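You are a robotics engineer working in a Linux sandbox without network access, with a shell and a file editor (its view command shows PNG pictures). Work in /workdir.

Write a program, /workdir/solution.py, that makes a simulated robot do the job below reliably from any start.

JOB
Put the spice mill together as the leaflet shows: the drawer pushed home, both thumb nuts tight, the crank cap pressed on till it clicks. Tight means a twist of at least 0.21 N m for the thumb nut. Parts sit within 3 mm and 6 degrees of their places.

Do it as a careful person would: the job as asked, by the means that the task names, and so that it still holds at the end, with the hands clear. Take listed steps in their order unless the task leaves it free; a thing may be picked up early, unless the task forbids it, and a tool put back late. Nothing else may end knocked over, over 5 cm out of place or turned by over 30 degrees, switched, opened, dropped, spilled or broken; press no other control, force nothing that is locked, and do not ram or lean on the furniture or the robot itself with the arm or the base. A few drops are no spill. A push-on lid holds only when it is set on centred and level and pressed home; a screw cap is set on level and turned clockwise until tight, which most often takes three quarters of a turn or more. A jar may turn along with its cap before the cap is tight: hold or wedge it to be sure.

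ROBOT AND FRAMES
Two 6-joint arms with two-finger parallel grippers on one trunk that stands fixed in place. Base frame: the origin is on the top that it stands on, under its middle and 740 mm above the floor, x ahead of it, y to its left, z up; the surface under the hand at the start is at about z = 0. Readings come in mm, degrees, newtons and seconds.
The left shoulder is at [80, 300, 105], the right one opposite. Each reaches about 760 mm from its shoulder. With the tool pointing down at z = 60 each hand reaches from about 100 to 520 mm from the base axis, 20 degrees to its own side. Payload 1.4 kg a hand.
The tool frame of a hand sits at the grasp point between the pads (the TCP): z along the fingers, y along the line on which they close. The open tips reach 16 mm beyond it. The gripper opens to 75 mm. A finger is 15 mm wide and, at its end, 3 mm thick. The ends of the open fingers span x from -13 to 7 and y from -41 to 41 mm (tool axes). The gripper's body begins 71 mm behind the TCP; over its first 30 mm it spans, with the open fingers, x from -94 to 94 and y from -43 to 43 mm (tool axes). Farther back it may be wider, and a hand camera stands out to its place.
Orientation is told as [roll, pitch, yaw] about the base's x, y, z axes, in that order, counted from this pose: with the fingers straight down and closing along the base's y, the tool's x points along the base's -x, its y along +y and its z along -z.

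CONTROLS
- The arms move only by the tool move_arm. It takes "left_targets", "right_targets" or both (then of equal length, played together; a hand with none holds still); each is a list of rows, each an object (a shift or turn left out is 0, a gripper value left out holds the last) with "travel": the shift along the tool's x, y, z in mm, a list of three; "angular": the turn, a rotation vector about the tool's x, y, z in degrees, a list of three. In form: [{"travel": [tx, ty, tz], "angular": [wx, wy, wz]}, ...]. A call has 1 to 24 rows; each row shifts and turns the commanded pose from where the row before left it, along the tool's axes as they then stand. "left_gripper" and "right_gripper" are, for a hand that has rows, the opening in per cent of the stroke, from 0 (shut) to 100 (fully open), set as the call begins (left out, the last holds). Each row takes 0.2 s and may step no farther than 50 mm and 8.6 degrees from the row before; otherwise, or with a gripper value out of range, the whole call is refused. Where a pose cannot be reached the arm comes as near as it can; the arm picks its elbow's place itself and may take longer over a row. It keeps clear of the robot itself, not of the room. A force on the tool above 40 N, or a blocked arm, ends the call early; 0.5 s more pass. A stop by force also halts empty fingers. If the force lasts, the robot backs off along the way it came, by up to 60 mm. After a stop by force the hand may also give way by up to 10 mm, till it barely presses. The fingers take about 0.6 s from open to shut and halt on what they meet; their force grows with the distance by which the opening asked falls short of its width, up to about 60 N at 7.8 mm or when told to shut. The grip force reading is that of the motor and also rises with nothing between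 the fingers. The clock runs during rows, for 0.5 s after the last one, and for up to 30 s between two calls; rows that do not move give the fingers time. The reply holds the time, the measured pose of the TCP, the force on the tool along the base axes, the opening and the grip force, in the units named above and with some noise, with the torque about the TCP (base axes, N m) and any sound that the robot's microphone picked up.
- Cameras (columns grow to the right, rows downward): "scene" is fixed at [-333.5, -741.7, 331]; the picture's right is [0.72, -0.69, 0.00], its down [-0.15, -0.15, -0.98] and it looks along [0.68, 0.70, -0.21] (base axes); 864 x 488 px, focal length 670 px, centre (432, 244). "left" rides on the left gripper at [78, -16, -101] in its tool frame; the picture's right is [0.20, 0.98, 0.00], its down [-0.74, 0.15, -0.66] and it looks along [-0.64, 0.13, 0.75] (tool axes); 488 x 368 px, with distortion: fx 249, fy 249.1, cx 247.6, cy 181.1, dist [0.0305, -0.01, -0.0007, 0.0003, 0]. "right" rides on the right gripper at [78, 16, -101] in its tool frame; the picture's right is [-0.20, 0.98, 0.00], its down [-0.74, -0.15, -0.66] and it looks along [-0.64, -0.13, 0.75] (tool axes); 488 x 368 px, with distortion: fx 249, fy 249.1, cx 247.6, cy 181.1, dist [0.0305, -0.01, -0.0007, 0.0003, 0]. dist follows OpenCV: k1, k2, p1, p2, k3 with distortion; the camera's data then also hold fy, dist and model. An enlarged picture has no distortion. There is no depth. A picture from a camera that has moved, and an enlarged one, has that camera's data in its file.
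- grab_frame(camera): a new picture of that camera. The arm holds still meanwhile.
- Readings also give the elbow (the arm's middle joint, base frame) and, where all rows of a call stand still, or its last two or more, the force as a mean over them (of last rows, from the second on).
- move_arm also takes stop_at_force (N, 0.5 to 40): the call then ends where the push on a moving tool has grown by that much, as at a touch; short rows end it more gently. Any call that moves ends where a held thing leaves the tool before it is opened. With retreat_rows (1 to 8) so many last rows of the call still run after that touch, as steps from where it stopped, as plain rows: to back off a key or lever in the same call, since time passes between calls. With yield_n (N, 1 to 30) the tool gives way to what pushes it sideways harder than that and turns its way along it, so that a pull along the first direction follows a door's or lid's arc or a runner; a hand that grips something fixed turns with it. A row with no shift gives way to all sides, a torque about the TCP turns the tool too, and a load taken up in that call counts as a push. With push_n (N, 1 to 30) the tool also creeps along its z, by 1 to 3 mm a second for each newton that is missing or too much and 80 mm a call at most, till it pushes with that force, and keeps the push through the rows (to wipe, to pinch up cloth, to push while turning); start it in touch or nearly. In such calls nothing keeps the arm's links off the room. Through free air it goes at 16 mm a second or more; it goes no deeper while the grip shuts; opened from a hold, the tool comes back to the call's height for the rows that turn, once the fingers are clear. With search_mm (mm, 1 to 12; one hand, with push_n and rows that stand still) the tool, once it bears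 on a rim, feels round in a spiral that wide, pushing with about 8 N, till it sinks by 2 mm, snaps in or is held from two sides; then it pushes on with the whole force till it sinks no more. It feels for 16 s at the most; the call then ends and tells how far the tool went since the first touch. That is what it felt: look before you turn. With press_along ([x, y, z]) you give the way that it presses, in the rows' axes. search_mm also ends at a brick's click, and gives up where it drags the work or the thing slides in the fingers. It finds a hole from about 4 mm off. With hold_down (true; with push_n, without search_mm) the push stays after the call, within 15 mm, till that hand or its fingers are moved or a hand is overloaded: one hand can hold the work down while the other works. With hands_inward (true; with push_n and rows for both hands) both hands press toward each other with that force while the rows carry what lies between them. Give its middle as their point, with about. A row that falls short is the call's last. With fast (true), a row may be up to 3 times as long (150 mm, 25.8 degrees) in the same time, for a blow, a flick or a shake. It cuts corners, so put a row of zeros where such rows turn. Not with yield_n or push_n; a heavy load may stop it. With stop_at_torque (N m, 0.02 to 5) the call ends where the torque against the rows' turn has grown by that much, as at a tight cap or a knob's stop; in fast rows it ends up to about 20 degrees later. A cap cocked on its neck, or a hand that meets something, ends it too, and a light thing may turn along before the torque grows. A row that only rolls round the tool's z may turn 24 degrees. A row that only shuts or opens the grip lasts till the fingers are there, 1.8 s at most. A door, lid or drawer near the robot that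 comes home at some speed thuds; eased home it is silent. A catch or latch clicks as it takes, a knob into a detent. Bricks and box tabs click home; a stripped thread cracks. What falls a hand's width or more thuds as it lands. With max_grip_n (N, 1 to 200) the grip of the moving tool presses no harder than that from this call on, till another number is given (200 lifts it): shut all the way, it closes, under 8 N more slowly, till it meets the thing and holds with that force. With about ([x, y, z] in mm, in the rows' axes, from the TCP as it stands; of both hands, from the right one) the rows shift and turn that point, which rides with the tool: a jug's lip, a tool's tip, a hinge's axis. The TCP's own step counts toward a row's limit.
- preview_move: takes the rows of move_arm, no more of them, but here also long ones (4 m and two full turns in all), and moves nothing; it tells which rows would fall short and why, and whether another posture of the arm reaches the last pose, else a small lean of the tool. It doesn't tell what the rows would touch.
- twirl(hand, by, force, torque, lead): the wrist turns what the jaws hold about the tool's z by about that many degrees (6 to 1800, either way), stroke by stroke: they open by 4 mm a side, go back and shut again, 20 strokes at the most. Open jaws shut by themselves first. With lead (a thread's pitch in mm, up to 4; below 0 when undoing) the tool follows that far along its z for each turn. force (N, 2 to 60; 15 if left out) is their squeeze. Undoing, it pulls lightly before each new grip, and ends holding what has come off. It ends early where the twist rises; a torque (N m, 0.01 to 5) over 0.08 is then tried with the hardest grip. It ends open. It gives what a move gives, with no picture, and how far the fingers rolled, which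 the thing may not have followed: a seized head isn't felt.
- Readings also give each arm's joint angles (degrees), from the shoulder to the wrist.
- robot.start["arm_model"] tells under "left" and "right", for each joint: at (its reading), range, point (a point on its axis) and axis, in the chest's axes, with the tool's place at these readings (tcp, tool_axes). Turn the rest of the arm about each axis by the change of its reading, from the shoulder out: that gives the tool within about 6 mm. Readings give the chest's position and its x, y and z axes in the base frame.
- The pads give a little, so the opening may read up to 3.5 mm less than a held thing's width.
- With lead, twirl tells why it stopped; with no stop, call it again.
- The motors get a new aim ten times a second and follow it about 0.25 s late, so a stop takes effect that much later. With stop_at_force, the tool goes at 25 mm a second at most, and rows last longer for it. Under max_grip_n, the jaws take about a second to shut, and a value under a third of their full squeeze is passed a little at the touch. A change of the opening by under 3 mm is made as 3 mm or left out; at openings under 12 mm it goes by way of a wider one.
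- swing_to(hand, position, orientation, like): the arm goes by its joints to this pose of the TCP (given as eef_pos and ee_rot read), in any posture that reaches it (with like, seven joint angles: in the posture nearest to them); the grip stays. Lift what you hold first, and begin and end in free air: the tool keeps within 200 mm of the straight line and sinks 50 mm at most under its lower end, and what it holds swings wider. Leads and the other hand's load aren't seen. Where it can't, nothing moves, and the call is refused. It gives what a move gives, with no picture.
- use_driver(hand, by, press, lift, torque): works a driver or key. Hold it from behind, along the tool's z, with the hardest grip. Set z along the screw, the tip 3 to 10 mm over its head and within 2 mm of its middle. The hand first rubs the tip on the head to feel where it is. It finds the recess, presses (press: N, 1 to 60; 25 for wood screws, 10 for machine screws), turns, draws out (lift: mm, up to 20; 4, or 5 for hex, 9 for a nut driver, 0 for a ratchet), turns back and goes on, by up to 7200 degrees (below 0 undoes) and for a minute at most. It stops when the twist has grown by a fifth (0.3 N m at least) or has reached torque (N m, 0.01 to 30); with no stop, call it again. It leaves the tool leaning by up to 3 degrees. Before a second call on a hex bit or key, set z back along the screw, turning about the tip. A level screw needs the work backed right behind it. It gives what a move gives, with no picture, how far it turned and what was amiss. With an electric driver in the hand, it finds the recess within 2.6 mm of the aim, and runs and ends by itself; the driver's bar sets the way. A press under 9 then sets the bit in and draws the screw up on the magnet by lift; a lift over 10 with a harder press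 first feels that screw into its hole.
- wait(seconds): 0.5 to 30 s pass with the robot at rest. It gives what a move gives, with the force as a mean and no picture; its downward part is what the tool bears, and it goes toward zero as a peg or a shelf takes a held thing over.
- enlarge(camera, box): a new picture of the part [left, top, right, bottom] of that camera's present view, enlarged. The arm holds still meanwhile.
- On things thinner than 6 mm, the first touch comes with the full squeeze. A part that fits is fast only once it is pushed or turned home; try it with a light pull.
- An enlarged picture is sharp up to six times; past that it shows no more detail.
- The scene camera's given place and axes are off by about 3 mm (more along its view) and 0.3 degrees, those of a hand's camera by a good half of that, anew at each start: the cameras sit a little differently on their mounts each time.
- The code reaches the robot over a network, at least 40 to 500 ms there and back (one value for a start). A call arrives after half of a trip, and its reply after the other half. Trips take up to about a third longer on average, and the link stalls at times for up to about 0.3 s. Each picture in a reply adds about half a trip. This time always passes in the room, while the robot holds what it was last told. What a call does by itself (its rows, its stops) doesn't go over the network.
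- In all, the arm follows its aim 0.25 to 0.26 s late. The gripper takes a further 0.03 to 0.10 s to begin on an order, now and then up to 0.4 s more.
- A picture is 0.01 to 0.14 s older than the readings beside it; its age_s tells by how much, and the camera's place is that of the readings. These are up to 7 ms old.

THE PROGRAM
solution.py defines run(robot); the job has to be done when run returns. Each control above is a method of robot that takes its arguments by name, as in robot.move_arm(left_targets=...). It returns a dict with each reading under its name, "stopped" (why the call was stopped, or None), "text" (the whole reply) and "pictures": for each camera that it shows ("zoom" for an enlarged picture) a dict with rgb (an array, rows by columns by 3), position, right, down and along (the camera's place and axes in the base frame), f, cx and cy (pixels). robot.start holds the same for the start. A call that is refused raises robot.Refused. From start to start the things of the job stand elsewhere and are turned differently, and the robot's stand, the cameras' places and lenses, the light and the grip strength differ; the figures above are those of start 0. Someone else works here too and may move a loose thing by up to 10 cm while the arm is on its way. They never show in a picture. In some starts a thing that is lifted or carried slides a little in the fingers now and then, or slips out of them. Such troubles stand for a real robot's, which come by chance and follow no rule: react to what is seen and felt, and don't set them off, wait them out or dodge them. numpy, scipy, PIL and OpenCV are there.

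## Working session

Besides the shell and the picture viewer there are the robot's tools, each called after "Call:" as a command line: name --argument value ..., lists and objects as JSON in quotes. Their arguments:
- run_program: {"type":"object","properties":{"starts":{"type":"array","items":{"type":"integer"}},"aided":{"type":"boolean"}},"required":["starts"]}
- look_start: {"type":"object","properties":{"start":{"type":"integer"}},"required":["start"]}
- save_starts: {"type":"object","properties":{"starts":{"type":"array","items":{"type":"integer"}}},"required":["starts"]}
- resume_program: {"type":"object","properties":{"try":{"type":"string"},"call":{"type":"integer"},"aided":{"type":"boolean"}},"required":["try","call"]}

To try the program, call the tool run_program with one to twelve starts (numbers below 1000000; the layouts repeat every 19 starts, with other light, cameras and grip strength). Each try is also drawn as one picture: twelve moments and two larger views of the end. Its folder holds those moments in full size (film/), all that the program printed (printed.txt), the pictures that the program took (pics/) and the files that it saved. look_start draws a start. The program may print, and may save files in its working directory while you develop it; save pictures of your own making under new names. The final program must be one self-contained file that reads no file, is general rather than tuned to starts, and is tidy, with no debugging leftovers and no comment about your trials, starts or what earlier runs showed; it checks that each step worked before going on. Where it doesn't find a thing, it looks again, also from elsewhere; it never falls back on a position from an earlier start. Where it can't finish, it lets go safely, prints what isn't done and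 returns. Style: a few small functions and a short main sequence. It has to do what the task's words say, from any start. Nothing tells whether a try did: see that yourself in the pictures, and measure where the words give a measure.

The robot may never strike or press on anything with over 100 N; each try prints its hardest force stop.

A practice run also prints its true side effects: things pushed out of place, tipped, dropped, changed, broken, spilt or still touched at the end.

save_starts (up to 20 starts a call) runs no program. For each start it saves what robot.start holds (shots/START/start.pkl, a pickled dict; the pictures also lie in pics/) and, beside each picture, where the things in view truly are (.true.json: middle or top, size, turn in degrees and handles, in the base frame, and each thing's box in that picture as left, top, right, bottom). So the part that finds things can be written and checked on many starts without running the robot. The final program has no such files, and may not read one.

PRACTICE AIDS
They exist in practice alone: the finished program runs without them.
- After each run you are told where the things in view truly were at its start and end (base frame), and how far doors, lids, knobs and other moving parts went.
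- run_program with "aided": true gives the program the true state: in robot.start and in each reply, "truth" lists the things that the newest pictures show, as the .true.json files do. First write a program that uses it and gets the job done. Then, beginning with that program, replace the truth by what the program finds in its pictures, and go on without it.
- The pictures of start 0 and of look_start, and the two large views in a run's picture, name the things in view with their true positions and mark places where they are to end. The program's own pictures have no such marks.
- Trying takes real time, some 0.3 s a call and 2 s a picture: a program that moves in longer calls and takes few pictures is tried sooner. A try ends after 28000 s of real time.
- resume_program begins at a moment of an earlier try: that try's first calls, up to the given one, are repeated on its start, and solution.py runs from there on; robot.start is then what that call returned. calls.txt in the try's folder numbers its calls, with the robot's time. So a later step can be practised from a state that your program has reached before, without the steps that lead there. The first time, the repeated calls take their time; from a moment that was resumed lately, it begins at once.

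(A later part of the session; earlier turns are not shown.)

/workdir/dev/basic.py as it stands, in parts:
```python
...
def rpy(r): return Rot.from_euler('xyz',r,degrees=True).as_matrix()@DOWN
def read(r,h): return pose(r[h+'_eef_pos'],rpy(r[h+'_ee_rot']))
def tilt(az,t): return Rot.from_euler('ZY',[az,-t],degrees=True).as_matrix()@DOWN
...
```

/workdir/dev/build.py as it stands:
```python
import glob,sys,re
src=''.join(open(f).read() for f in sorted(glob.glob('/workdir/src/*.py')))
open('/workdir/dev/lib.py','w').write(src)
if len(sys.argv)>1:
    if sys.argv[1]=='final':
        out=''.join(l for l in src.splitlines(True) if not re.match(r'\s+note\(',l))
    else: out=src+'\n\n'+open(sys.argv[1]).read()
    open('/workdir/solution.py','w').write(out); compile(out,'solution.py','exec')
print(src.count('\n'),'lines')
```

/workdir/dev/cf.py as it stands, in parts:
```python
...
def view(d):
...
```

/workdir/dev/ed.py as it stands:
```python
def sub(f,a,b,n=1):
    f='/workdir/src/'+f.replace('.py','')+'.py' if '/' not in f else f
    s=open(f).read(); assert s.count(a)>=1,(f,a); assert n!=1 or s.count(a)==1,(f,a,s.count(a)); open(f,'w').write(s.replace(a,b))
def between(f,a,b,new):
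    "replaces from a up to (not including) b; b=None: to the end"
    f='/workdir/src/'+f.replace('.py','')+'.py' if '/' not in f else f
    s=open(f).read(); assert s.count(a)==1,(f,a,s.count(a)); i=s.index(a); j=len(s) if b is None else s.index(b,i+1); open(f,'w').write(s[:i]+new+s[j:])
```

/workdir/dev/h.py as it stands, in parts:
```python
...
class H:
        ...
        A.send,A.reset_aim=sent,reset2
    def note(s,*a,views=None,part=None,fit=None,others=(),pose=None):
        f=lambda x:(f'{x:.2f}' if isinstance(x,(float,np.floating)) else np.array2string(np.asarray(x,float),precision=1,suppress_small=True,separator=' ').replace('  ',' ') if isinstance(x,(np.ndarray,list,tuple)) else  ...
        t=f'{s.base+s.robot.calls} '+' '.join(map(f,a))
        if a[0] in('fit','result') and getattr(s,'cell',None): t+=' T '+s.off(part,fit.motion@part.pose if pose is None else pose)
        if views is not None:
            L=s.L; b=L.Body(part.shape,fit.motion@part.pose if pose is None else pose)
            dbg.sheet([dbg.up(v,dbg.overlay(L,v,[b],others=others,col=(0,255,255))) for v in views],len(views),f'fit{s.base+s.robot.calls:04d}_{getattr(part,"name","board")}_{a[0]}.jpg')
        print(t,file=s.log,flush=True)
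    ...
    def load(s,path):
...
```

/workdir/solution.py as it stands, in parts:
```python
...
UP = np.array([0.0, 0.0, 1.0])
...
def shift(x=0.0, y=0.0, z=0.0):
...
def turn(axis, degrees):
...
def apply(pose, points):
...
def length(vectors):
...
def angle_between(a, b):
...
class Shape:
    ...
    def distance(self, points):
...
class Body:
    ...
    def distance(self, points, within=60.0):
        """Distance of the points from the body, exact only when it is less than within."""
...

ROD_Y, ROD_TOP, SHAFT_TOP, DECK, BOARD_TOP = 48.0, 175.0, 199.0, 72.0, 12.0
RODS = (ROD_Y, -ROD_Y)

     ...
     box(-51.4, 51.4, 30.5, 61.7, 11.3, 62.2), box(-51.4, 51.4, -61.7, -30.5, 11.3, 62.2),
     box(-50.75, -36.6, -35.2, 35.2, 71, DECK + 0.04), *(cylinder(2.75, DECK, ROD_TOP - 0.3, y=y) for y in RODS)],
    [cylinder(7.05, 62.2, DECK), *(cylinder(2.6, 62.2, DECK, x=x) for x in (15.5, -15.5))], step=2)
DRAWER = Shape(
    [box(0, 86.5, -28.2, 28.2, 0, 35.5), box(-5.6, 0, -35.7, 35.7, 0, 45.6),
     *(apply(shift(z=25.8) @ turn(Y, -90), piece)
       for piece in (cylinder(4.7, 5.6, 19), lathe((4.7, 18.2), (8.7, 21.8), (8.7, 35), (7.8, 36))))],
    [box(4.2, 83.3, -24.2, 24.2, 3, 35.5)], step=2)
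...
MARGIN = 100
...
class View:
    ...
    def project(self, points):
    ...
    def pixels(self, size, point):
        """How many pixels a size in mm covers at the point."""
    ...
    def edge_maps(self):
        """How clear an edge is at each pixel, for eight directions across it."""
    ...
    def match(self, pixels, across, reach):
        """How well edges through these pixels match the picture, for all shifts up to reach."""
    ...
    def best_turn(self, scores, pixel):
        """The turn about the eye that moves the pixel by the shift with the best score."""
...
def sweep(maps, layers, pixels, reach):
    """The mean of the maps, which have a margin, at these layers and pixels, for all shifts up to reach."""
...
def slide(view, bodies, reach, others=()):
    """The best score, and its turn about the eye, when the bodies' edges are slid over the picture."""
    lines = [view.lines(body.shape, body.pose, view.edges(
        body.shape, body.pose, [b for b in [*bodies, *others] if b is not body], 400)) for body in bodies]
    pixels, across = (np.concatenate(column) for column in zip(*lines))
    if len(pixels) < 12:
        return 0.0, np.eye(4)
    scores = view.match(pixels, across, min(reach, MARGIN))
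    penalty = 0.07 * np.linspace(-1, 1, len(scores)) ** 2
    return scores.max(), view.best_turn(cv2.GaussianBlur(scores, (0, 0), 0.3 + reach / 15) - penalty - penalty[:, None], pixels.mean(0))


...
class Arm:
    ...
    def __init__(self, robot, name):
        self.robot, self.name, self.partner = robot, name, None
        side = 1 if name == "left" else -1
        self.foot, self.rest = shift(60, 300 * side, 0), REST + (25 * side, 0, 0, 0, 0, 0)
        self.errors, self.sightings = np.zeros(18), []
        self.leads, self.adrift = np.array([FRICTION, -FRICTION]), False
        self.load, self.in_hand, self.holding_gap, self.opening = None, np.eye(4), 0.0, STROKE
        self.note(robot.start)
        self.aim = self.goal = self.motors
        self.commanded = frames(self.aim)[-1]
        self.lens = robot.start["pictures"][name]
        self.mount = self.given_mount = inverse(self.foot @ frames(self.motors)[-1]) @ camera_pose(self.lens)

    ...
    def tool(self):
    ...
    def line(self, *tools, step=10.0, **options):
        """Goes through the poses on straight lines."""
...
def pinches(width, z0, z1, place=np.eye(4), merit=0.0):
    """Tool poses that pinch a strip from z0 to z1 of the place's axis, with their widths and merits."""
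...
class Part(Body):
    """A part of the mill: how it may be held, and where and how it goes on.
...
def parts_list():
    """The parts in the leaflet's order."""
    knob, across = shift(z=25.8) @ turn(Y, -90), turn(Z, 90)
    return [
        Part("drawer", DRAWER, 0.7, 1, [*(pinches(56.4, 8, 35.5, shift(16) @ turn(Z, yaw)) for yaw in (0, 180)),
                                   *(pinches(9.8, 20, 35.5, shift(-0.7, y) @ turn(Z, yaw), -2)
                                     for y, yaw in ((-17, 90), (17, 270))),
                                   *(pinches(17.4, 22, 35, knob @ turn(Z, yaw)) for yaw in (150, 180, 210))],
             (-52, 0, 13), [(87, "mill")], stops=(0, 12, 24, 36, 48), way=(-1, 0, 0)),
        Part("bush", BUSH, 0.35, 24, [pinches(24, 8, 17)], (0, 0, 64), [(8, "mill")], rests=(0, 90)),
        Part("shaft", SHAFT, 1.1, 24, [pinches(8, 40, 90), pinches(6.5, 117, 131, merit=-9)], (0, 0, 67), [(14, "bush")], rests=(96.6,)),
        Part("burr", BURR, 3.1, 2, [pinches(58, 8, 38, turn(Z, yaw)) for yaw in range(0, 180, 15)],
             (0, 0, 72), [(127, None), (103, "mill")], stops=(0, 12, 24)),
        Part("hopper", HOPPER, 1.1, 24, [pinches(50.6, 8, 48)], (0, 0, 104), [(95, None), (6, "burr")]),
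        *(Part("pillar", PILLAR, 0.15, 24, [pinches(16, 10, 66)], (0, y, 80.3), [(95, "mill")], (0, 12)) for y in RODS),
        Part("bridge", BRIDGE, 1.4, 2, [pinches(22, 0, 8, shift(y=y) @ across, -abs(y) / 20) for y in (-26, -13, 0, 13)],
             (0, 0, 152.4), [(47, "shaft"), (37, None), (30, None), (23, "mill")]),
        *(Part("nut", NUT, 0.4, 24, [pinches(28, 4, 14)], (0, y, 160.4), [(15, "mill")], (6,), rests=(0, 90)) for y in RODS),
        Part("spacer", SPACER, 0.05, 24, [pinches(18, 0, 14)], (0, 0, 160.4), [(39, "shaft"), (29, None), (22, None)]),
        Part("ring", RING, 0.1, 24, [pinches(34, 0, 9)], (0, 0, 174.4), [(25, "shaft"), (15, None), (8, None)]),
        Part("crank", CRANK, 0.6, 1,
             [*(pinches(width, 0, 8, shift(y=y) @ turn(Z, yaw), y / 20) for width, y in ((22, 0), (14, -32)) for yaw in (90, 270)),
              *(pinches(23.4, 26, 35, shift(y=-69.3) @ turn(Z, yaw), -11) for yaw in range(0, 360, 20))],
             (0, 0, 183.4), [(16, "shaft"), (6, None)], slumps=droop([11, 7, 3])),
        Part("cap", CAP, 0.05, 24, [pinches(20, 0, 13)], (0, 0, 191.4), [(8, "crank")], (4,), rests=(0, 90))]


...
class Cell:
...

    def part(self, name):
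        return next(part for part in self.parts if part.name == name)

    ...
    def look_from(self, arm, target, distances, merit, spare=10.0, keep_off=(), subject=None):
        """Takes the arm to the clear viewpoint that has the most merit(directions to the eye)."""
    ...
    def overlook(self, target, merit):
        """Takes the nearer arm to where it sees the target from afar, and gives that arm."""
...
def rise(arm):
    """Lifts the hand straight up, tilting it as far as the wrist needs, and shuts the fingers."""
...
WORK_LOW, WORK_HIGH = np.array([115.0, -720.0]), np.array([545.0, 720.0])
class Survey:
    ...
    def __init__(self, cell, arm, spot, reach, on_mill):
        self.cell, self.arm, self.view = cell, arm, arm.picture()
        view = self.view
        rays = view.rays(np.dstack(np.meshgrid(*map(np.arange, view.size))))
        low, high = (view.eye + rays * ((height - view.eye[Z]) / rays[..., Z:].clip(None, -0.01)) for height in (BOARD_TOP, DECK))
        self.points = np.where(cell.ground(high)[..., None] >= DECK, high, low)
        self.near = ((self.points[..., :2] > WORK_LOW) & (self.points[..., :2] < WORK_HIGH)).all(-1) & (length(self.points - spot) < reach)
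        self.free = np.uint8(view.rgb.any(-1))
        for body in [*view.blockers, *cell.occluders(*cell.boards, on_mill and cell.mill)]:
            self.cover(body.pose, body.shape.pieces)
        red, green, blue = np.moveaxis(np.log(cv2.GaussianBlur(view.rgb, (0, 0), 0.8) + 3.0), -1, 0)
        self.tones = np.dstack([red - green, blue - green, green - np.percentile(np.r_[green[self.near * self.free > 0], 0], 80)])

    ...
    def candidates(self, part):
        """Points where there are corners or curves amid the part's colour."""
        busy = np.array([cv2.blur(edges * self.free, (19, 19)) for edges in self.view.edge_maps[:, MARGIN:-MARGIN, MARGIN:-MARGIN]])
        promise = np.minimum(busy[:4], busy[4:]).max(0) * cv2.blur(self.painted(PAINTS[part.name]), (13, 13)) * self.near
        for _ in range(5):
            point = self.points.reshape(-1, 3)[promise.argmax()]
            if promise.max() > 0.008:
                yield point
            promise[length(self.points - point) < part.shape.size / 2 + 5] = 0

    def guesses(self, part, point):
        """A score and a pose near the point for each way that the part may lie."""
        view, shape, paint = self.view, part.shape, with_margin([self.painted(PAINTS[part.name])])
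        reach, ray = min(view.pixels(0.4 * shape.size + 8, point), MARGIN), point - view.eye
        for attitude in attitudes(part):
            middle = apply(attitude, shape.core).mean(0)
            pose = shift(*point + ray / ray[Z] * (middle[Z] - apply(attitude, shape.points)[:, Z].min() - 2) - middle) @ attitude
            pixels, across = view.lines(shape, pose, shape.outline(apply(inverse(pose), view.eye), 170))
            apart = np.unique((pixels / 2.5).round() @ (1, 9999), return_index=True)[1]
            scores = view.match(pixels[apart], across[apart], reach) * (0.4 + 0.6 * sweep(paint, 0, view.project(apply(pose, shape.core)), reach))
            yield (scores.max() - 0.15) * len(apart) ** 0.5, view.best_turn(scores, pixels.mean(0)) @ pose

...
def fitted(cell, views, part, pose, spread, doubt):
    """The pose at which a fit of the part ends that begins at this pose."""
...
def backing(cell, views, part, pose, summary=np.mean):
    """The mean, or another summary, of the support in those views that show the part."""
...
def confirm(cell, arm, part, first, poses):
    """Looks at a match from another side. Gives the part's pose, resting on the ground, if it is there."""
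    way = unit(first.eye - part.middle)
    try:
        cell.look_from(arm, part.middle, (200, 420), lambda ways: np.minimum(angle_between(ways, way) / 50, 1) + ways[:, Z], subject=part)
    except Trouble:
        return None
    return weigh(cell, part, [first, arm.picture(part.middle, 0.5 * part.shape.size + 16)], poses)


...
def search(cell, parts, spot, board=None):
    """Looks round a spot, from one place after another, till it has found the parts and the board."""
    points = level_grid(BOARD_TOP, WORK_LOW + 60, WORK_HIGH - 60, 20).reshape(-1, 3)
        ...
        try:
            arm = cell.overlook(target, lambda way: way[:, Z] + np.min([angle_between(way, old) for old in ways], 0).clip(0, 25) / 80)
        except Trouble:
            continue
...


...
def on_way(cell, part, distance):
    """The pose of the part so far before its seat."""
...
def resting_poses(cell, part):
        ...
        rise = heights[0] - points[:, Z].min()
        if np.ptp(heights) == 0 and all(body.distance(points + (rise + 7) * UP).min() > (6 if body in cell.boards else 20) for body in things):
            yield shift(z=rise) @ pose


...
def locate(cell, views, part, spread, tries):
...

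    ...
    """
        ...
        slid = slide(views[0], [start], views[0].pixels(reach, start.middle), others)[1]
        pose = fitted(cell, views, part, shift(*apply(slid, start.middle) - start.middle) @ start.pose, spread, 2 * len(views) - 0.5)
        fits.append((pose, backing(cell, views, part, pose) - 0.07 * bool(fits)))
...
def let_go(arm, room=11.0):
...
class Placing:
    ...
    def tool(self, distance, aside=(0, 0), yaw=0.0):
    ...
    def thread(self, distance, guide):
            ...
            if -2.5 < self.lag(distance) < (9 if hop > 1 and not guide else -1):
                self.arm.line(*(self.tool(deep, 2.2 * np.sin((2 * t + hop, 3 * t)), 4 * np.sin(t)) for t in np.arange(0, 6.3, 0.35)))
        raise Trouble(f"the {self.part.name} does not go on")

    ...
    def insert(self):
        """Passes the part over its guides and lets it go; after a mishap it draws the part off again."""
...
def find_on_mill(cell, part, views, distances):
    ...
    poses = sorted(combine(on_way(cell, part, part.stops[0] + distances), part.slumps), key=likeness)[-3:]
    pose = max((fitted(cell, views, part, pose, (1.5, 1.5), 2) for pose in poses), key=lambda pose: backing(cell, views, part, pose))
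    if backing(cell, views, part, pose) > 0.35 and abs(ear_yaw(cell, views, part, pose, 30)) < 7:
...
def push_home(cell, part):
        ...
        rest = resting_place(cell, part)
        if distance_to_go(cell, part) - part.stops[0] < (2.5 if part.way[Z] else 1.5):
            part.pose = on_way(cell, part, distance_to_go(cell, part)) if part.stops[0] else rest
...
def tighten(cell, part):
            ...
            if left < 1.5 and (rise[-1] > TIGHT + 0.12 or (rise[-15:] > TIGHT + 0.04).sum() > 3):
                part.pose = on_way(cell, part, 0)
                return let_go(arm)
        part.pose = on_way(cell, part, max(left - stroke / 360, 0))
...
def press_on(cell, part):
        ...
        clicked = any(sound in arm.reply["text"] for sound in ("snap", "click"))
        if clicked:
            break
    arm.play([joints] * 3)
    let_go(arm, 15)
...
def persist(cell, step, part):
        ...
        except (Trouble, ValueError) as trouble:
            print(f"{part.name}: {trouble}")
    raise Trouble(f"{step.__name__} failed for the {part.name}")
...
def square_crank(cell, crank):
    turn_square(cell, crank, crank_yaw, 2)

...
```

```bash
cd /workdir; cp -r src /tmp/src_1800; python3 - <<'E'
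import sys; sys.path.insert(0,'dev')
from ed import *
sub('20_models',"ROD_Y, ROD_TOP, SHAFT_TOP, DECK, BOARD_TOP = 48.0, 175.0, 199.0, 72.0, 12.0\nRODS = (ROD_Y, -ROD_Y)","RODS, ROD_TOP, DECK, BOARD_TOP = (48.0, -48.0), 174.7, 72.0, 12.0")
sub('20_models',"ROD_TOP - 0.3","ROD_TOP")
sub('30_vision',"""    return scores.max(), view.best_turn(cv2.GaussianBlur(scores, (0, 0), 0.3 + reach / 15) - penalty - penalty[:, None], pixels.mean(0))""",
"""    smooth = cv2.GaussianBlur(scores, (0, 0), 0.3 + reach / 15)
    return scores.max(), view.best_turn(smooth - penalty - penalty[:, None], pixels.mean(0))""")
sub('45_parts',"""pinches(6.5, 117, 131, merit=-9)], (0, 0, 67),""","""pinches(6.5, 117, 131, merit=-9)],
             (0, 0, 67),""")
sub('45_parts',"""y / 20) for width, y in ((22, 0), (14, -32)) for yaw in (90, 270)),""","""y / 20)
                for width, y in ((22, 0), (14, -32)) for yaw in (90, 270)),""")
sub('45_parts',"""        Part("drawer", DRAWER, 0.7, 1, [*(pinches(56.4, 8, 35.5, shift(16) @ turn(Z, yaw)) for yaw in (0, 180)),
                                   *(pinches(9.8, 20, 35.5, shift(-0.7, y) @ turn(Z, yaw), -2)
                                     for y, yaw in ((-17, 90), (17, 270))),
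                                   *(pinches(17.4, 22, 35, knob @ turn(Z, yaw)) for yaw in (150, 180, 210))],""",
"""        Part("drawer", DRAWER, 0.7, 1,
             [*(pinches(56.4, 8, 35.5, shift(16) @ turn(Z, yaw)) for yaw in (0, 180)),
              *(pinches(9.8, 20, 35.5, shift(-0.7, y) @ turn(Z, yaw), -2) for y, yaw in ((-17, 90), (17, 270))),
              *(pinches(17.4, 22, 35, knob @ turn(Z, yaw)) for yaw in (150, 180, 210))],""")
sub('65_survey',"""        self.near = ((self.points[..., :2] > WORK_LOW) & (self.points[..., :2] < WORK_HIGH)).all(-1) & (length(self.points - spot) < reach)""",
"""        in_reach = ((self.points[..., :2] > WORK_LOW) & (self.points[..., :2] < WORK_HIGH)).all(-1)
        self.near = in_reach & (length(self.points - spot) < reach)""")
sub('65_survey',"""        busy = np.array([cv2.blur(edges * self.free, (19, 19)) for edges in self.view.edge_maps[:, MARGIN:-MARGIN, MARGIN:-MARGIN]])""",
"""        edge_maps = self.view.edge_maps[:, MARGIN:-MARGIN, MARGIN:-MARGIN]
        busy = np.array([cv2.blur(edges * self.free, (19, 19)) for edges in edge_maps])""")
sub('65_survey',"""            scores = view.match(pixels[apart], across[apart], reach) * (0.4 + 0.6 * sweep(paint, 0, view.project(apply(pose, shape.core)), reach))""",
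"""            coloured = sweep(paint, 0, view.project(apply(pose, shape.core)), reach)
            scores = view.match(pixels[apart], across[apart], reach) * (0.4 + 0.6 * coloured)""")
sub('65_survey',"""        cell.look_from(arm, part.middle, (200, 420), lambda ways: np.minimum""","""        cell.look_from(arm, part.middle, (200, 420),
                       lambda ways: np.minimum""")
sub('65_survey',"""            arm = cell.overlook(target, lambda way: way[:, Z] + np.min([angle_between(way, old) for old in ways], 0).clip(0, 25) / 80)""",
"""            arm = cell.overlook(target, lambda way: way[:, Z] + np.min(
                [angle_between(way, old) for old in ways], 0).clip(0, 25) / 80)""")
sub('70_plan',"""        if np.ptp(heights) == 0 and all(body.distance(points + (rise + 7) * UP).min() > (6 if body in cell.boards else 20) for body in things):""",
"""        is_free = (body.distance(points + (rise + 7) * UP).min() > (6 if body in cell.boards else 20) for body in things)
        if np.ptp(heights) == 0 and all(is_free):""")
sub('80_handle',"""        pose = fitted(cell, views, part, shift(*apply(slid, start.middle) - start.middle) @ start.pose, spread, 2 * len(views) - 0.5)""",
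"""        pose = shift(*apply(slid, start.middle) - start.middle) @ start.pose
        pose = fitted(cell, views, part, pose, spread, 2 * len(views) - 0.5)""")
sub('82_place',"""                self.arm.line(*(self.tool(deep, 2.2 * np.sin((2 * t + hop, 3 * t)), 4 * np.sin(t)) for t in np.arange(0, 6.3, 0.35)))""",
"""                self.arm.line(*(self.tool(deep, 2.2 * np.sin((2 * t + hop, 3 * t)), 4 * np.sin(t))
                                for t in np.arange(0, 6.3, 0.35)))""")
sub('82_place',"""    pose = max((fitted(cell, views, part, pose, (1.5, 1.5), 2) for pose in poses), key=lambda pose: backing(cell, views, part, pose))""",
"""    poses = [fitted(cell, views, part, pose, (1.5, 1.5), 2) for pose in poses]
    pose = max(poses, key=lambda pose: backing(cell, views, part, pose))""")
sub('90_main',"crank_yaw, 2)","crank_yaw, 1.7)")
for f in ('40_arm',): 
    s=open(f'src/{f}.py').read().replace('self.note(','self.read(').replace('def note(','def read('); open(f'src/{f}.py','w').write(s)
E
grep -n "\.note(" src/*.py dev/h.py | grep -v "s\.note" ; grep -n "ROD_Y\|SHAFT_TOP" src/*.py; python3 dev/build.py final; python3 dev/lint.py; python3 -c "
import sys; sys.path.insert(0,'/workdir'); import solution; print(len(solution.parts_list()))"; cp solution.py dev/final_1.py
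```

```text
2098 lines
unused def run
unused fn run
long []
14
```

Call:
run_program --starts '[108,112]'

```text
start 108: the program ran to its end; ended at 1814 s after 878 calls; force stops 0; side effects: none; picture: runs/063_start108/film.png
truly, at the start (base frame, mm): spice drawer middle [346.0, 276.0, 35.0], turned 24.0 degrees; brass bush middle [185.0, 105.0, 9.0], turned 81.0 degrees; burr shaft middle [434.0, 98.0, 78.0], turned -137.0 degrees; ring burr middle [499.0, 225.0, 31.0], turned 95.0 degrees; copper hopper middle [316.0, 116.0, 36.0], turned -14.0 degrees; black pillar middle [481.0, -434.0, 48.0], turned -91.0 degrees; black pillar middle [480.0, -494.0, 48.0], turned -91.0 degrees; bridge bar middle [281.0, -381.0, 24.0], turned -91.0 degrees; white spacer middle [400.0, -488.0, 19.0], turned -96.0 degrees; red grind ring middle [166.0, -467.0, 5.0], turned 37.0 degrees; mill crank middle [417.0, -373.0, 41.0], turned -91.0 degrees; thumb nut middle [340.0, -497.0, 19.0], turned 25.0 degrees; thumb nut middle [337.0, -419.0, 19.0], turned 155.0 degrees; red crank cap middle [362.0, -276.0, 10.0], turned -178.0 degrees; cream burr board middle [373.0, 210.0, 14.0], turned -90.0 degrees; cream parts board middle [381.0, -412.0, 13.0], turned -91.0 degrees
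truly, at the end (base frame, mm): spice drawer middle [358.0, -88.0, 35.0], turned -93.0 degrees; brass bush middle [386.0, -89.0, 73.0], turned 78.0 degrees; burr shaft middle [386.0, -90.0, 133.0], turned -89.0 degrees; ring burr middle [386.0, -90.0, 91.0], turned 87.0 degrees; copper hopper middle [385.0, -89.0, 128.0], turned -15.0 degrees; black pillar middle [388.0, -41.0, 116.0], turned -31.0 degrees; black pillar middle [384.0, -137.0, 116.0], turned 7.0 degrees; bridge bar middle [386.0, -89.0, 156.0], turned 87.0 degrees; white spacer middle [386.0, -90.0, 167.0], turned -82.0 degrees; red grind ring middle [387.0, -90.0, 179.0], turned 165.0 degrees; mill crank middle [385.0, -127.0, 202.0], turned -92.0 degrees; thumb nut middle [387.0, -42.0, 167.0], turned 38.0 degrees; thumb nut middle [384.0, -137.0, 167.0], turned 179.0 degrees; red crank cap middle [386.0, -91.0, 201.0], turned 86.0 degrees; cream parts board middle [381.0, -412.0, 13.0], turned -91.0 degrees; cream burr board middle [373.0, 210.0, 14.0], turned -90.0 degrees
bush: the bush is not where it was
The spice mill is put together.

start 112: the program ran to its end; ended at 1968 s after 923 calls; force stops 0; side effects: none; picture: runs/063_start112/film.png
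truly, at the start (base frame, mm): spice drawer middle [315.0, 380.0, 35.0], turned -119.0 degrees; burr shaft middle [359.0, 125.0, 42.0], turned -177.0 degrees; ring burr middle [460.0, 290.0, 31.0], turned 160.0 degrees; copper hopper middle [484.0, 196.0, 36.0], turned 153.0 degrees; black pillar middle [473.0, -310.0, 48.0], turned -90.0 degrees; black pillar middle [473.0, -370.0, 48.0], turned -90.0 degrees; bridge bar middle [273.0, -260.0, 24.0], turned -90.0 degrees; white spacer middle [418.0, -341.0, 19.0], turned -173.0 degrees; red grind ring middle [168.0, -425.0, 5.0], turned 132.0 degrees; mill crank middle [408.0, -250.0, 41.0], turned -90.0 degrees; thumb nut middle [340.0, -176.0, 19.0], turned -158.0 degrees; thumb nut middle [452.0, -182.0, 19.0], turned -19.0 degrees; red crank cap middle [371.0, -248.0, 21.0], turned 175.0 degrees; cream burr board middle [378.0, 307.0, 14.0], turned -92.0 degrees; cream parts board middle [373.0, -290.0, 13.0], turned -90.0 degrees; green staff t-shirt middle [635.0, -364.0, 46.0], its own corners (two of the hem, then the upper outer ends) [[536.0, -321.0, 2.0], [568.0, -340.0, 2.0], [537.0, -403.0, 31.0], [539.0, -390.0, 4.0]], the middle of its top edge [693.0, -385.0, 78.0], 12% lying open
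truly, at the end (base frame, mm): spice drawer middle [359.0, 11.0, 35.0], turned -92.0 degrees; burr shaft middle [386.0, 10.0, 133.0], turned -91.0 degrees; ring burr middle [386.0, 11.0, 91.0], turned 89.0 degrees; copper hopper middle [386.0, 10.0, 128.0], turned 86.0 degrees; black pillar middle [385.0, -38.0, 116.0], turned -49.0 degrees; black pillar middle [388.0, 59.0, 116.0], turned -83.0 degrees; bridge bar middle [386.0, 11.0, 156.0], turned -91.0 degrees; white spacer middle [386.0, 10.0, 167.0], turned -146.0 degrees; red grind ring middle [386.0, 10.0, 179.0], turned -74.0 degrees; mill crank middle [386.0, -27.0, 202.0], turned -90.0 degrees; thumb nut middle [386.0, -38.0, 167.0], turned -119.0 degrees; thumb nut middle [387.0, 58.0, 167.0], turned 50.0 degrees; red crank cap middle [386.0, 9.0, 201.0], turned -110.0 degrees; cream parts board middle [373.0, -290.0, 13.0], turned -90.0 degrees; cream burr board middle [378.0, 307.0, 14.0], turned -92.0 degrees; green staff t-shirt middle [635.0, -364.0, 46.0], its own corners (two of the hem, then the upper outer ends) [[536.0, -321.0, 2.0], [568.0, -340.0, 2.0], [537.0, -403.0, 31.0], [539.0, -390.0, 4.0]], the middle of its top edge [693.0, -385.0, 78.0], 12% lying open
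truly, parts that move: brown carton back bottom flap turns from 90 (shut) to 0 (open) degrees: 0 at the start, 0 to 0 on the way, 0 at the end; brown carton right bottom flap turns from 90 (shut) to 0 (open) degrees: -0 at the start, -0 to -0 on the way, -0 at the end; brown carton left bottom flap turns from 90 (shut) to 0 (open) degrees: 0 at the start, 0 to 0 on the way, 0 at the end
ring: the right arm has met something on its way
The spice mill is put together.
```

View /workdir/runs/063_start108/film.png

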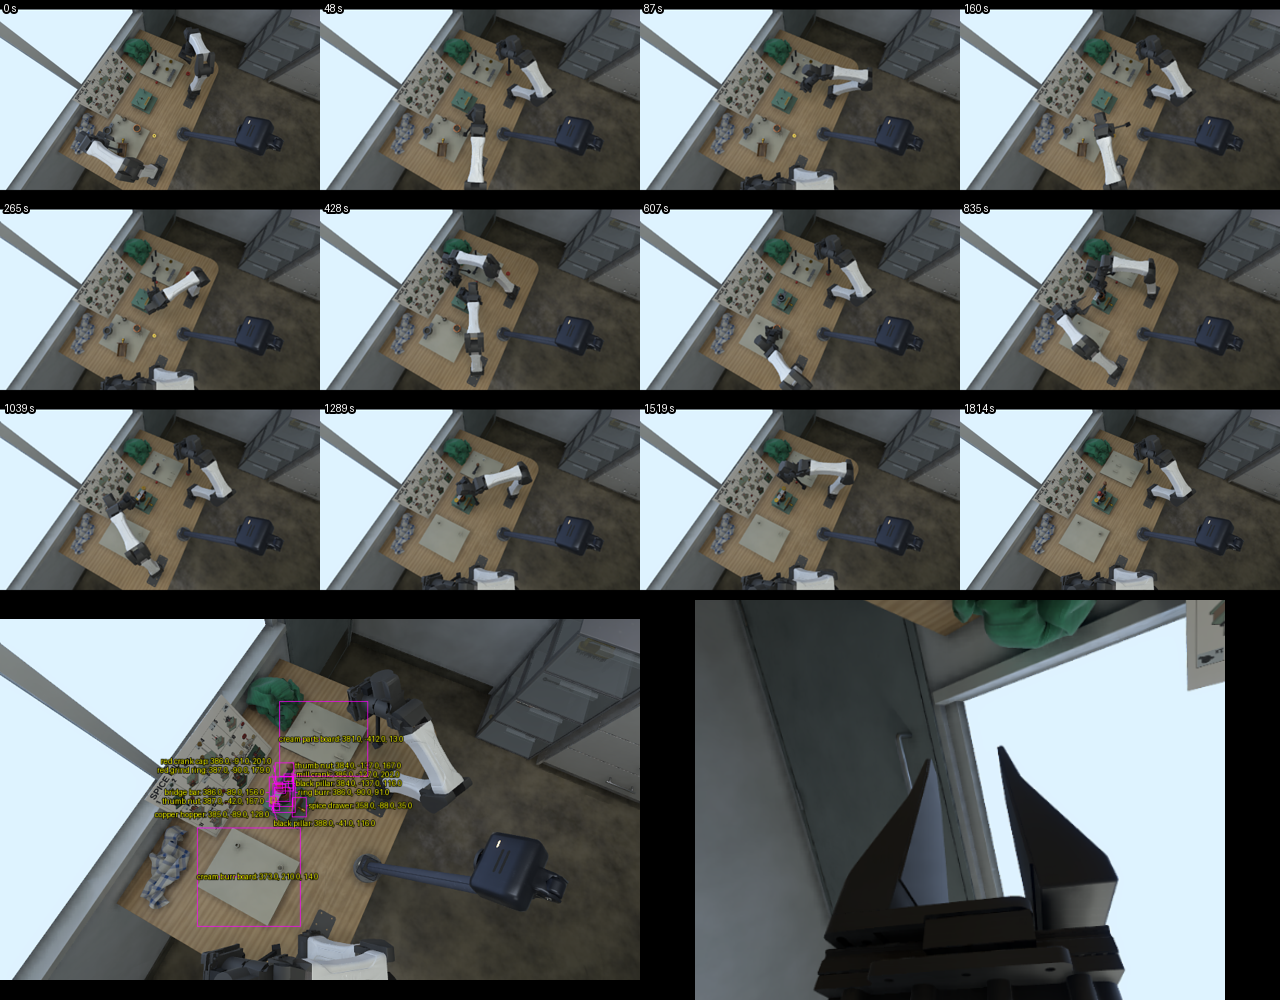

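```bash
cd /workdir; for d in 061_start23 061_start27; do echo == $d; grep "twist\|stroke\|TRUE nut" runs/$d/notes.txt | awk '$2!="twist" || $3<0.6' | cut -c1-130 | awk '{ if ($2=="twist") printf "%s(%s) ", $5, $6; else print "\n" $0 }'; done; ls runs/063_start108 runs/063_start108/pics | head -20; head -5 runs/063_start108/calls.txt
```

```text
== 061_start23

499 TRUE nut [0 0 6] t0 mill [371.0, 10.0] -90.0

531 TRUE nut [ 0 96  6] t0 mill [371.0, 10.0] -90.0

531 stroke left 15.44 105 [ 0.7 0.2 -0.7]
3.00(26.90) 7.00(26.90) 8.00(26.90) 4.00(26.90) 8.00(26.90) 6.00(26.90) 10.00(26.90) 5.00(26.90) 5.00(26.70) 3.00(26.70) 14.00(26.70) 15.00(26.70) 25.00(25.80) 32.00(25.70) 48.00(25.80) 
597 TRUE nut [0 0 0] t0 mill [371.0, 10.0] -90.0

597 stroke right 15.44 105 [ 0.  0.7 -0.7]
5.00(26.40) 8.00(26.40) 6.00(26.40) 8.00(26.40) 7.00(26.40) 7.00(26.40) 6.00(26.40) 3.00(26.50) 7.00(26.50) 12.00(26.50) 21.00(26.50) 34.00(26.50) 37.00(26.90) 9.00(25.80) 60.00(25.80) 
664 TRUE nut [ 0 96  0] t0 mill [371.0, 10.0] -90.0

664 stroke left 15.44 105 [ 0.7 0.2 -0.7]
42.00(26.90) 18.00(26.00) 62.00(26.40) 
683 TRUE nut [0 0 0] t0 mill [371.0, 10.0] -90.0
== 061_start27

577 TRUE nut [0 0 6] t0 mill [371.0, -190.0] -90.0

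609 TRUE nut [0 0 6] t0 mill [370.0, -190.0] -90.0

609 stroke left 14.97 105 [ 0.9 0. -0.5]
5.00(25.50) 3.00(25.50) 6.00(25.50) 5.00(25.50) 5.00(25.50) 11.00(25.50) 11.00(25.50) 19.00(25.80) 24.00(25.80) 54.00(26.30) 
673 TRUE nut [  0 -96   6] t0 mill [370.0, -190.0] -90.0

673 stroke right 13.44 75 [ 0.4 0.6 -0.7]
4.00(25.80) 0.00(25.80) 2.00(25.80) 5.00(25.80) 4.00(25.80) 5.00(25.80) 6.00(25.80) 7.00(25.80) 6.00(25.80) 4.00(25.80) 0.00(25.80) 9.00(25.80) 16.00(25.80) 29.00(25.80) 33.00(25.80) 44.00(26.30) 
760 TRUE nut [0 0 0] t0 mill [370.0, -190.0] -90.0

760 stroke left 14.97 105 [ 0.9 0. -0.5]
48.00(26.30) 28.00(26.60) 63.00(25.80) 
778 TRUE nut [  0 -96   0] t0 mill [370.0, -190.0] -90.0
runs/063_start108:
calls.txt
film
film.png
pics
printed.txt
solution.py

runs/063_start108/pics:
000_left.json
000_left.png
000_right.json
000_right.png
000_scene.json
000_scene.png
013_left.json
013_left.png
017_zoom.json
017_zoom.png
021_zoom.json
1 2.3 s move_arm
2 3.2 s swing_to
3 4.7 s move_arm
4 7.0 s move_arm
5 7.9 s swing_to
```

```bash
cd /workdir; for d in runs/04[5-9]_* runs/05* runs/06[01]*; do [ -f $d/notes.txt ] || continue; a=$(grep "TRUE drawer" $d/notes.txt | head -1 | cut -d' ' -f3-8 | sed 's/mill.*//'); r=$(grep "result drawer" $d/notes.txt | tail -1 | sed 's/.*\] \[\(.*\)\] T.*/\1/'); b=$(grep -o "^drawer \[[^|]*" $d/printed.txt | tail -1); echo "$d | $a | $r | $b"; done
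```

```text
runs/045_start2 |  |  | 
runs/045_start8 |  |  | 
runs/046_start0 |  |  | 
runs/046_start11 |  |  | 
runs/046_start17 |  |  | 
runs/046_start2 |  |  | 
runs/047_start4 |  | 157 result drawer 0.23 [23.4 20.9] [-23.9 -0.2 -0.6  0.  -0.5  0.2] | 
runs/047_start8 | drawer [-174   -4  | 191 result drawer 0.28 [28.2 25. ] [ 0.2 -0.3 1.3 0.  0.4 0.1] | drawer [-182   -4  -16] t173 y6 
runs/048_start4 | drawer [-1 -1 -1] t0 y0 | -1.4 -0.8 0.2 0. -0. -0.1 | drawer [-1 -1 -1] t0 y0 
runs/048_start8 | drawer [-1  0 -1] t0 | -0.4 -0.1 -0.3 -0.1 -0.1 -0.1 | drawer [ 0  0 -1] t0 y0 
runs/049_start22 | drawer [-1  0 -1] t0 | -0.3 -0. -0.6 0.2 0.1 -0.  | drawer [ 0  0 -1] t0 y0 
runs/049_start29 | drawer [-1 -1 -1] t0 y0 |  0. -0.5 -0.3 0.1 0.7 0.  | drawer [ 0 -1 -1] t0 y0 
runs/051_start30 |  |  | 
runs/051_start36 | drawer [-1  0 -1] t0 | -1.2 0. -0.1 0.1 0.3 0.7 | drawer [-1 -1 -1] t0 y0 
runs/052_start19 | drawer [-1  0 -1] t0 |  0.3 -0.5 -0.6 0.1 -0.4 0.4 | drawer [-1  0 -1] t0 y0 
runs/052_start30 | drawer [-2  0 -1] t0 | -0.9 -0.3 -0.1 -0.  0.4 -0.2 | drawer [-1 -1 -1] t0 y0 
runs/053_start19 | drawer [-1  1 -1] t0 | -0.2 0.8 0.2 -0.1 -0.5 -0.1 | drawer [ 0  1 -1] t0 y0 
runs/053_start20 | drawer [-1  1 -1] t0 | -0.2 0.3 -0.5 -0.2 0.3 0.2 | drawer [ 0  1 -1] t0 y0 
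runs/055_start21 | drawer [-2  0 -1] t0 | -0.9 -0.5 -0.2 0.1 0.4 0.4 | drawer [-2  0 -1] t0 y1 
runs/055_start24 | drawer [-2  0 -1] t0 | -0.6 0.1 -0.1 0.1 -0.3 0.7 | drawer [-2  0 -1] t0 y0 
runs/056_start21 | drawer [-2 -1 -1] t0 y1 | -1.3 -0.8 -0. -0.  0.1 0.9 | drawer [-1 -1 -1] t0 y1 
runs/056_start25 | drawer [-1  0 -1] t0 | -1.3 0.2 0.  0.1 0.3 0.2 | drawer [ 0  0 -1] t0 y-1 
runs/056_start26 | drawer [-1  0 -1] t0 | -0.1 -0.2 -0.5 0.3 0.1 0.2 | drawer [ 0  0 -1] t0 y0 
runs/056_start28 | drawer [-1  0 -1] t0 | -0.1 0.4 -0.5 0.2 -0.  0.1 | drawer [ 0  0 -1] t0 y0 
runs/057_start12 | drawer [-1  1 -1] t0 | -0.1 0.9 -0.7 0.3 -0.3 0.1 | drawer [ 0  1 -1] t0 y0 
runs/057_start28 | drawer [-1  1 -1] t0 | -0.3 0.8 -0.8 -0. -0.3 -0.5 | drawer [ 0  1 -1] t0 y0 
runs/058_start13 | drawer [-2  0 -1] t0 | -0.6 -0.2 -0.1 -0.3 0.4 0.2 | drawer [-1  0 -1] t0 y0 
runs/058_start15 | drawer [-1  0 -1] t0 | -0.3 0.4 -0.7 0.1 -0.3 -0.6 | drawer [-1  0 -1] t0 y-1 
runs/059_start14 | drawer [-1  0 -1] t0 | -0.6 -0.3 -0.8 0.2 0.5 -0.3 | drawer [ 0 -1 -1] t0 y0 
runs/059_start16 | drawer [-1  0 -1] t0 |  0.1 -0.3 -0.9 0.1 -0.6 0.6 | drawer [ 0  0 -1] t0 y1 
runs/060_start18 | drawer [-2 -1 -1] t0 y0 | -0.3 -0.5 -0.1 -0. -0.3 0.1 | drawer [-1 -1 -1] t0 y0 
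runs/060_start3 | drawer [-1  0 -1] t0 |  0.1 -0.6 -0.7 0.1 -0.6 0.1 | drawer [-1  1 -1] t0 y-2 
runs/061_start23 | drawer [-1 -1 -1] t0 y-1 | -0.2 0.2 -0.8 -0. -0.5 -0.6 | drawer [-1 -1 -1] t0 y-1 
runs/061_start27 | drawer [-1  0 -1] t0 | -0.5 0.6 -0.6 0.3 -0.2 -0.3 | drawer [ 0  0 -1] t0 y-1 
```

```bash
cd /workdir; python3 - <<'E'
import sys; sys.path.insert(0,'dev')
from ed import *
sub('85_finish',"(2.5 if part.way[Z] else 1.5)","(2.5 if part.way[Z] else 1.2)")
sub('85_finish',"""                part.pose = on_way(cell, part, 0)
                return let_go(arm)""","""                cell.report(f"the nut resists with {rise.max():.2f} N m")
                part.pose = on_way(cell, part, 0)
                return let_go(arm)""")
sub('85_finish',"""        if clicked:
            break""","""        if clicked:
            cell.report(f"the cap has clicked under {force} N")
            break""")
sub('50_cell',"""    def part(self, name):""","""    def report(self, text):
        print(f"{max(arm.reply['clock'] for arm in self.arms):.0f} s: {text}")

    def part(self, name):""")
sub('90_main',"""print(f"{part.name}: {trouble}")""","""cell.report(f"trouble with the {part.name}: {trouble}")""")
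E
python3 dev/build.py final; python3 dev/lint.py; cp solution.py dev/final_2.py; python3 -c "
import pickle; s=pickle.load(open('/workdir/shots/0/start.pkl','rb')); print(s['clock'])"; grep -o "clock: [0-9.]*" runs/061_start27/texts.txt | sed -n '1,3p'; grep swing_to runs/061_start27/texts.txt | head -1 | cut -c1-400
```

```text
2103 lines
unused def run
unused fn run
long []
0.0
clock: 2.3
clock: 3.1
clock: 4.5
2 swing_to {'hand': 'left', 'position': [397.06355520235013, 295.4187915539884, 246.1429221143299], 'orientation': [-0.8026259320501425, -38.20998766272554, 0.14070950851557826]} clock: 3.1 | left_eef_pos: [397.1, 295.0, 244.2] | left_ee_rot: [-0.8, -37.6, 0.1] | left_force: [-1.1, -0.1, 0.6] | left_ft_torque: [0.0, 0.01, 0.02] | left_finger_gap: 75.0 | left_finger_force: 0.0 | left_joint angles: 
```

Call:
run_program --starts '[114,115]'

```text
start 114: the program ran to its end; ended at 1958 s after 964 calls; force stops 0; side effects: none; picture: runs/064_start114/film.png
truly, at the start (base frame, mm): spice drawer middle [300.0, 372.0, 35.0], turned 169.0 degrees; brass bush middle [233.0, 240.0, 22.0], turned -90.0 degrees; burr shaft middle [426.0, 266.0, 78.0], turned -151.0 degrees; ring burr middle [422.0, 388.0, 31.0], turned -109.0 degrees; copper hopper middle [312.0, 236.0, 36.0], turned -38.0 degrees; black pillar middle [402.0, -310.0, 48.0], turned -89.0 degrees; black pillar middle [402.0, -370.0, 48.0], turned -89.0 degrees; bridge bar middle [201.0, -263.0, 24.0], turned -89.0 degrees; white spacer middle [362.0, -148.0, 9.0], turned -163.0 degrees; red grind ring middle [179.0, -377.0, 17.0], turned -174.0 degrees; mill crank middle [336.0, -251.0, 41.0], turned -89.0 degrees; thumb nut middle [314.0, -173.0, 19.0], turned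 163.0 degrees; thumb nut middle [305.0, -379.0, 19.0], turned -165.0 degrees; red crank cap middle [377.0, -223.0, 21.0], turned -68.0 degrees; cream burr board middle [323.0, 310.0, 14.0], turned -90.0 degrees; cream parts board middle [301.0, -291.0, 13.0], turned -89.0 degrees
truly, at the end (base frame, mm): spice drawer middle [309.0, 10.0, 35.0], turned -90.0 degrees; brass bush middle [336.0, 10.0, 73.0], turned -122.0 degrees; burr shaft middle [336.0, 10.0, 134.0], turned -179.0 degrees; ring burr middle [337.0, 11.0, 91.0], turned 91.0 degrees; copper hopper middle [336.0, 11.0, 128.0], turned -68.0 degrees; black pillar middle [336.0, 58.0, 116.0], turned -95.0 degrees; black pillar middle [337.0, -38.0, 116.0], turned -7.0 degrees; bridge bar middle [336.0, 11.0, 156.0], turned -90.0 degrees; white spacer middle [336.0, 10.0, 168.0], turned -79.0 degrees; red grind ring middle [336.0, 9.0, 179.0], turned -167.0 degrees; mill crank middle [336.0, -27.0, 202.0], turned -89.0 degrees; thumb nut middle [337.0, -38.0, 167.0], turned -167.0 degrees; thumb nut middle [337.0, 58.0, 167.0], turned -156.0 degrees; red crank cap middle [336.0, 9.0, 201.0], turned -19.0 degrees; cream burr board middle [323.0, 310.0, 14.0], turned -90.0 degrees; cream parts board middle [301.0, -291.0, 13.0], turned -89.0 degrees
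1298 s: the nut resists with 0.36 N m
1511 s: the nut resists with 0.74 N m
1538 s: the nut resists with 0.45 N m
1635 s: trouble with the ring: the right arm stopped: stopped in row 1 (right hand): the held thing left the tool; the commanded pose is now the measured one
1925 s: the cap has clicked under 9 N
The spice mill is put together.

start 115: the program ran to its end; ended at 1792 s after 902 calls; force stops 0; side effects: none; picture: runs/064_start115/film.png
truly, at the start (base frame, mm): spice drawer middle [283.0, 467.0, 35.0], turned -16.0 degrees; brass bush middle [227.0, 275.0, 11.0], turned 174.0 degrees; burr shaft middle [409.0, 386.0, 78.0], turned -149.0 degrees; ring burr middle [396.0, 544.0, 29.0], turned 68.0 degrees; copper hopper middle [323.0, 350.0, 36.0], turned -90.0 degrees; black pillar middle [423.0, -210.0, 48.0], turned -90.0 degrees; black pillar middle [423.0, -270.0, 48.0], turned -90.0 degrees; bridge bar middle [223.0, -160.0, 24.0], turned -90.0 degrees; white spacer middle [349.0, -288.0, 19.0], turned 172.0 degrees; mill crank middle [358.0, -150.0, 41.0], turned -90.0 degrees; thumb nut middle [358.0, -61.0, 13.0], turned -162.0 degrees; thumb nut middle [364.0, -247.0, 19.0], turned 87.0 degrees; red crank cap middle [312.0, -100.0, 21.0], turned 148.0 degrees; cream parts board middle [323.0, -190.0, 13.0], turned -90.0 degrees; cream burr board middle [323.0, 410.0, 14.0], turned -90.0 degrees; green staff t-shirt middle [585.0, -264.0, 46.0], its own corners (two of the hem, then the upper outer ends) [[486.0, -221.0, 2.0], [518.0, -240.0, 2.0], [487.0, -303.0, 31.0], [489.0, -290.0, 4.0]], the middle of its top edge [643.0, -285.0, 78.0], 12% lying open
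truly, at the end (base frame, mm): spice drawer middle [310.0, 111.0, 35.0], turned -91.0 degrees; brass bush middle [337.0, 110.0, 73.0], turned -125.0 degrees; ring burr middle [337.0, 111.0, 91.0], turned -90.0 degrees; copper hopper middle [337.0, 111.0, 128.0], turned -141.0 degrees; black pillar middle [337.0, 158.0, 116.0], turned -81.0 degrees; black pillar middle [337.0, 62.0, 116.0], turned -48.0 degrees; bridge bar middle [337.0, 111.0, 156.0], turned -90.0 degrees; white spacer middle [338.0, 110.0, 168.0], turned -115.0 degrees; red grind ring middle [338.0, 109.0, 179.0], turned -164.0 degrees; mill crank middle [336.0, 73.0, 202.0], turned -91.0 degrees; thumb nut middle [337.0, 158.0, 167.0], turned -174.0 degrees; thumb nut middle [337.0, 62.0, 167.0], turned 145.0 degrees; red crank cap middle [337.0, 109.0, 201.0], turned -150.0 degrees; cream burr board middle [323.0, 410.0, 14.0], turned -90.0 degrees; cream parts board middle [323.0, -190.0, 13.0], turned -90.0 degrees; mill body middle [321.0, 110.0, 87.0], turned -90.0 degrees
275 s: trouble with the drawer: the left arm finds no clear way
1101 s: the nut resists with 0.40 N m
1312 s: the nut resists with 0.38 N m
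1334 s: the nut resists with 0.52 N m
1514 s: trouble with the crank: the right arm stopped: stopped in row 13 (right hand): the held thing left the tool; the commanded pose is now the measured one
1762 s: the cap has clicked under 9 N
The spice mill is put together.
```

```bash
cd /workdir; uptime; for d in 063_start108 063_start112 064_start114 064_start115; do echo $d; ls -l --time-style=+%H:%M:%S runs/$d/pics/*.png | awk '{print $6, $7}' | awk 'NR%25==1' | sed 's/runs.*pics.//' | tr '\n' ' '; ls -l --time-style=+%H:%M:%S runs/$d/film.png | awk '{print $6}'; done; ps aux --sort=-%cpu | head -5 | cut -c1-200; df -h /workdir | tail -1
```

```text
 19:35:03 up 17:29,  0 users,  load average: 0.01, 0.10, 0.14
063_start108
00:00:00 000_left.png 00:00:00 090_zoom.png 00:00:00 150_zoom.png 00:00:00 255_zoom.png 00:00:00 376_zoom.png 00:00:00 488_zoom.png 00:00:00 592_zoom.png 00:00:00 820_zoom.png 00:00:00 937_zoom.png 00:00:00
063_start112
00:00:00 000_left.png 00:00:00 096_zoom.png 00:00:00 154_zoom.png 00:00:00 243_zoom.png 00:00:00 360_zoom.png 00:00:00 480_zoom.png 00:00:00 587_zoom.png 00:00:00 808_zoom.png 00:00:00 917_zoom.png 00:00:00
064_start114
00:00:00 000_left.png 00:00:00 095_zoom.png 00:00:00 140_zoom.png 00:00:00 250_zoom.png 00:00:00 366_zoom.png 00:00:00 470_zoom.png 00:00:00 577_zoom.png 00:00:00 819_zoom.png 00:00:00 929_zoom.png 00:00:00
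064_start115
00:00:00 000_left.png 00:00:00 091_zoom.png 00:00:00 155_zoom.png 00:00:00 262_zoom.png 00:00:00 377_zoom.png 00:00:00 487_zoom.png 00:00:00 734_zoom.png 00:00:00 842_zoom.png 00:00:00 948_zoom.png 00:00:00
USER       PID %CPU %MEM    VSZ   RSS TTY      STAT START   TIME COMMAND
agent    13185  9.0  0.0   5988  3072 ?        S    19:35   0:00 bash /dev/fd/3
root     12182  0.4  0.0      0     0 ?        I    17:52   0:28 [kdamond.0]
root         1  0.4  0.3  67444 14532 ?        S<Ll 02:05   4:28 /process_api --firecracker-init --addr 0.0.0.0:2024 --max-ws-buffer-size 32768 --block-local-connections --log-vsock-port 5002 --contro
/dev/vda        252G  6.1G   76G   8% /
```

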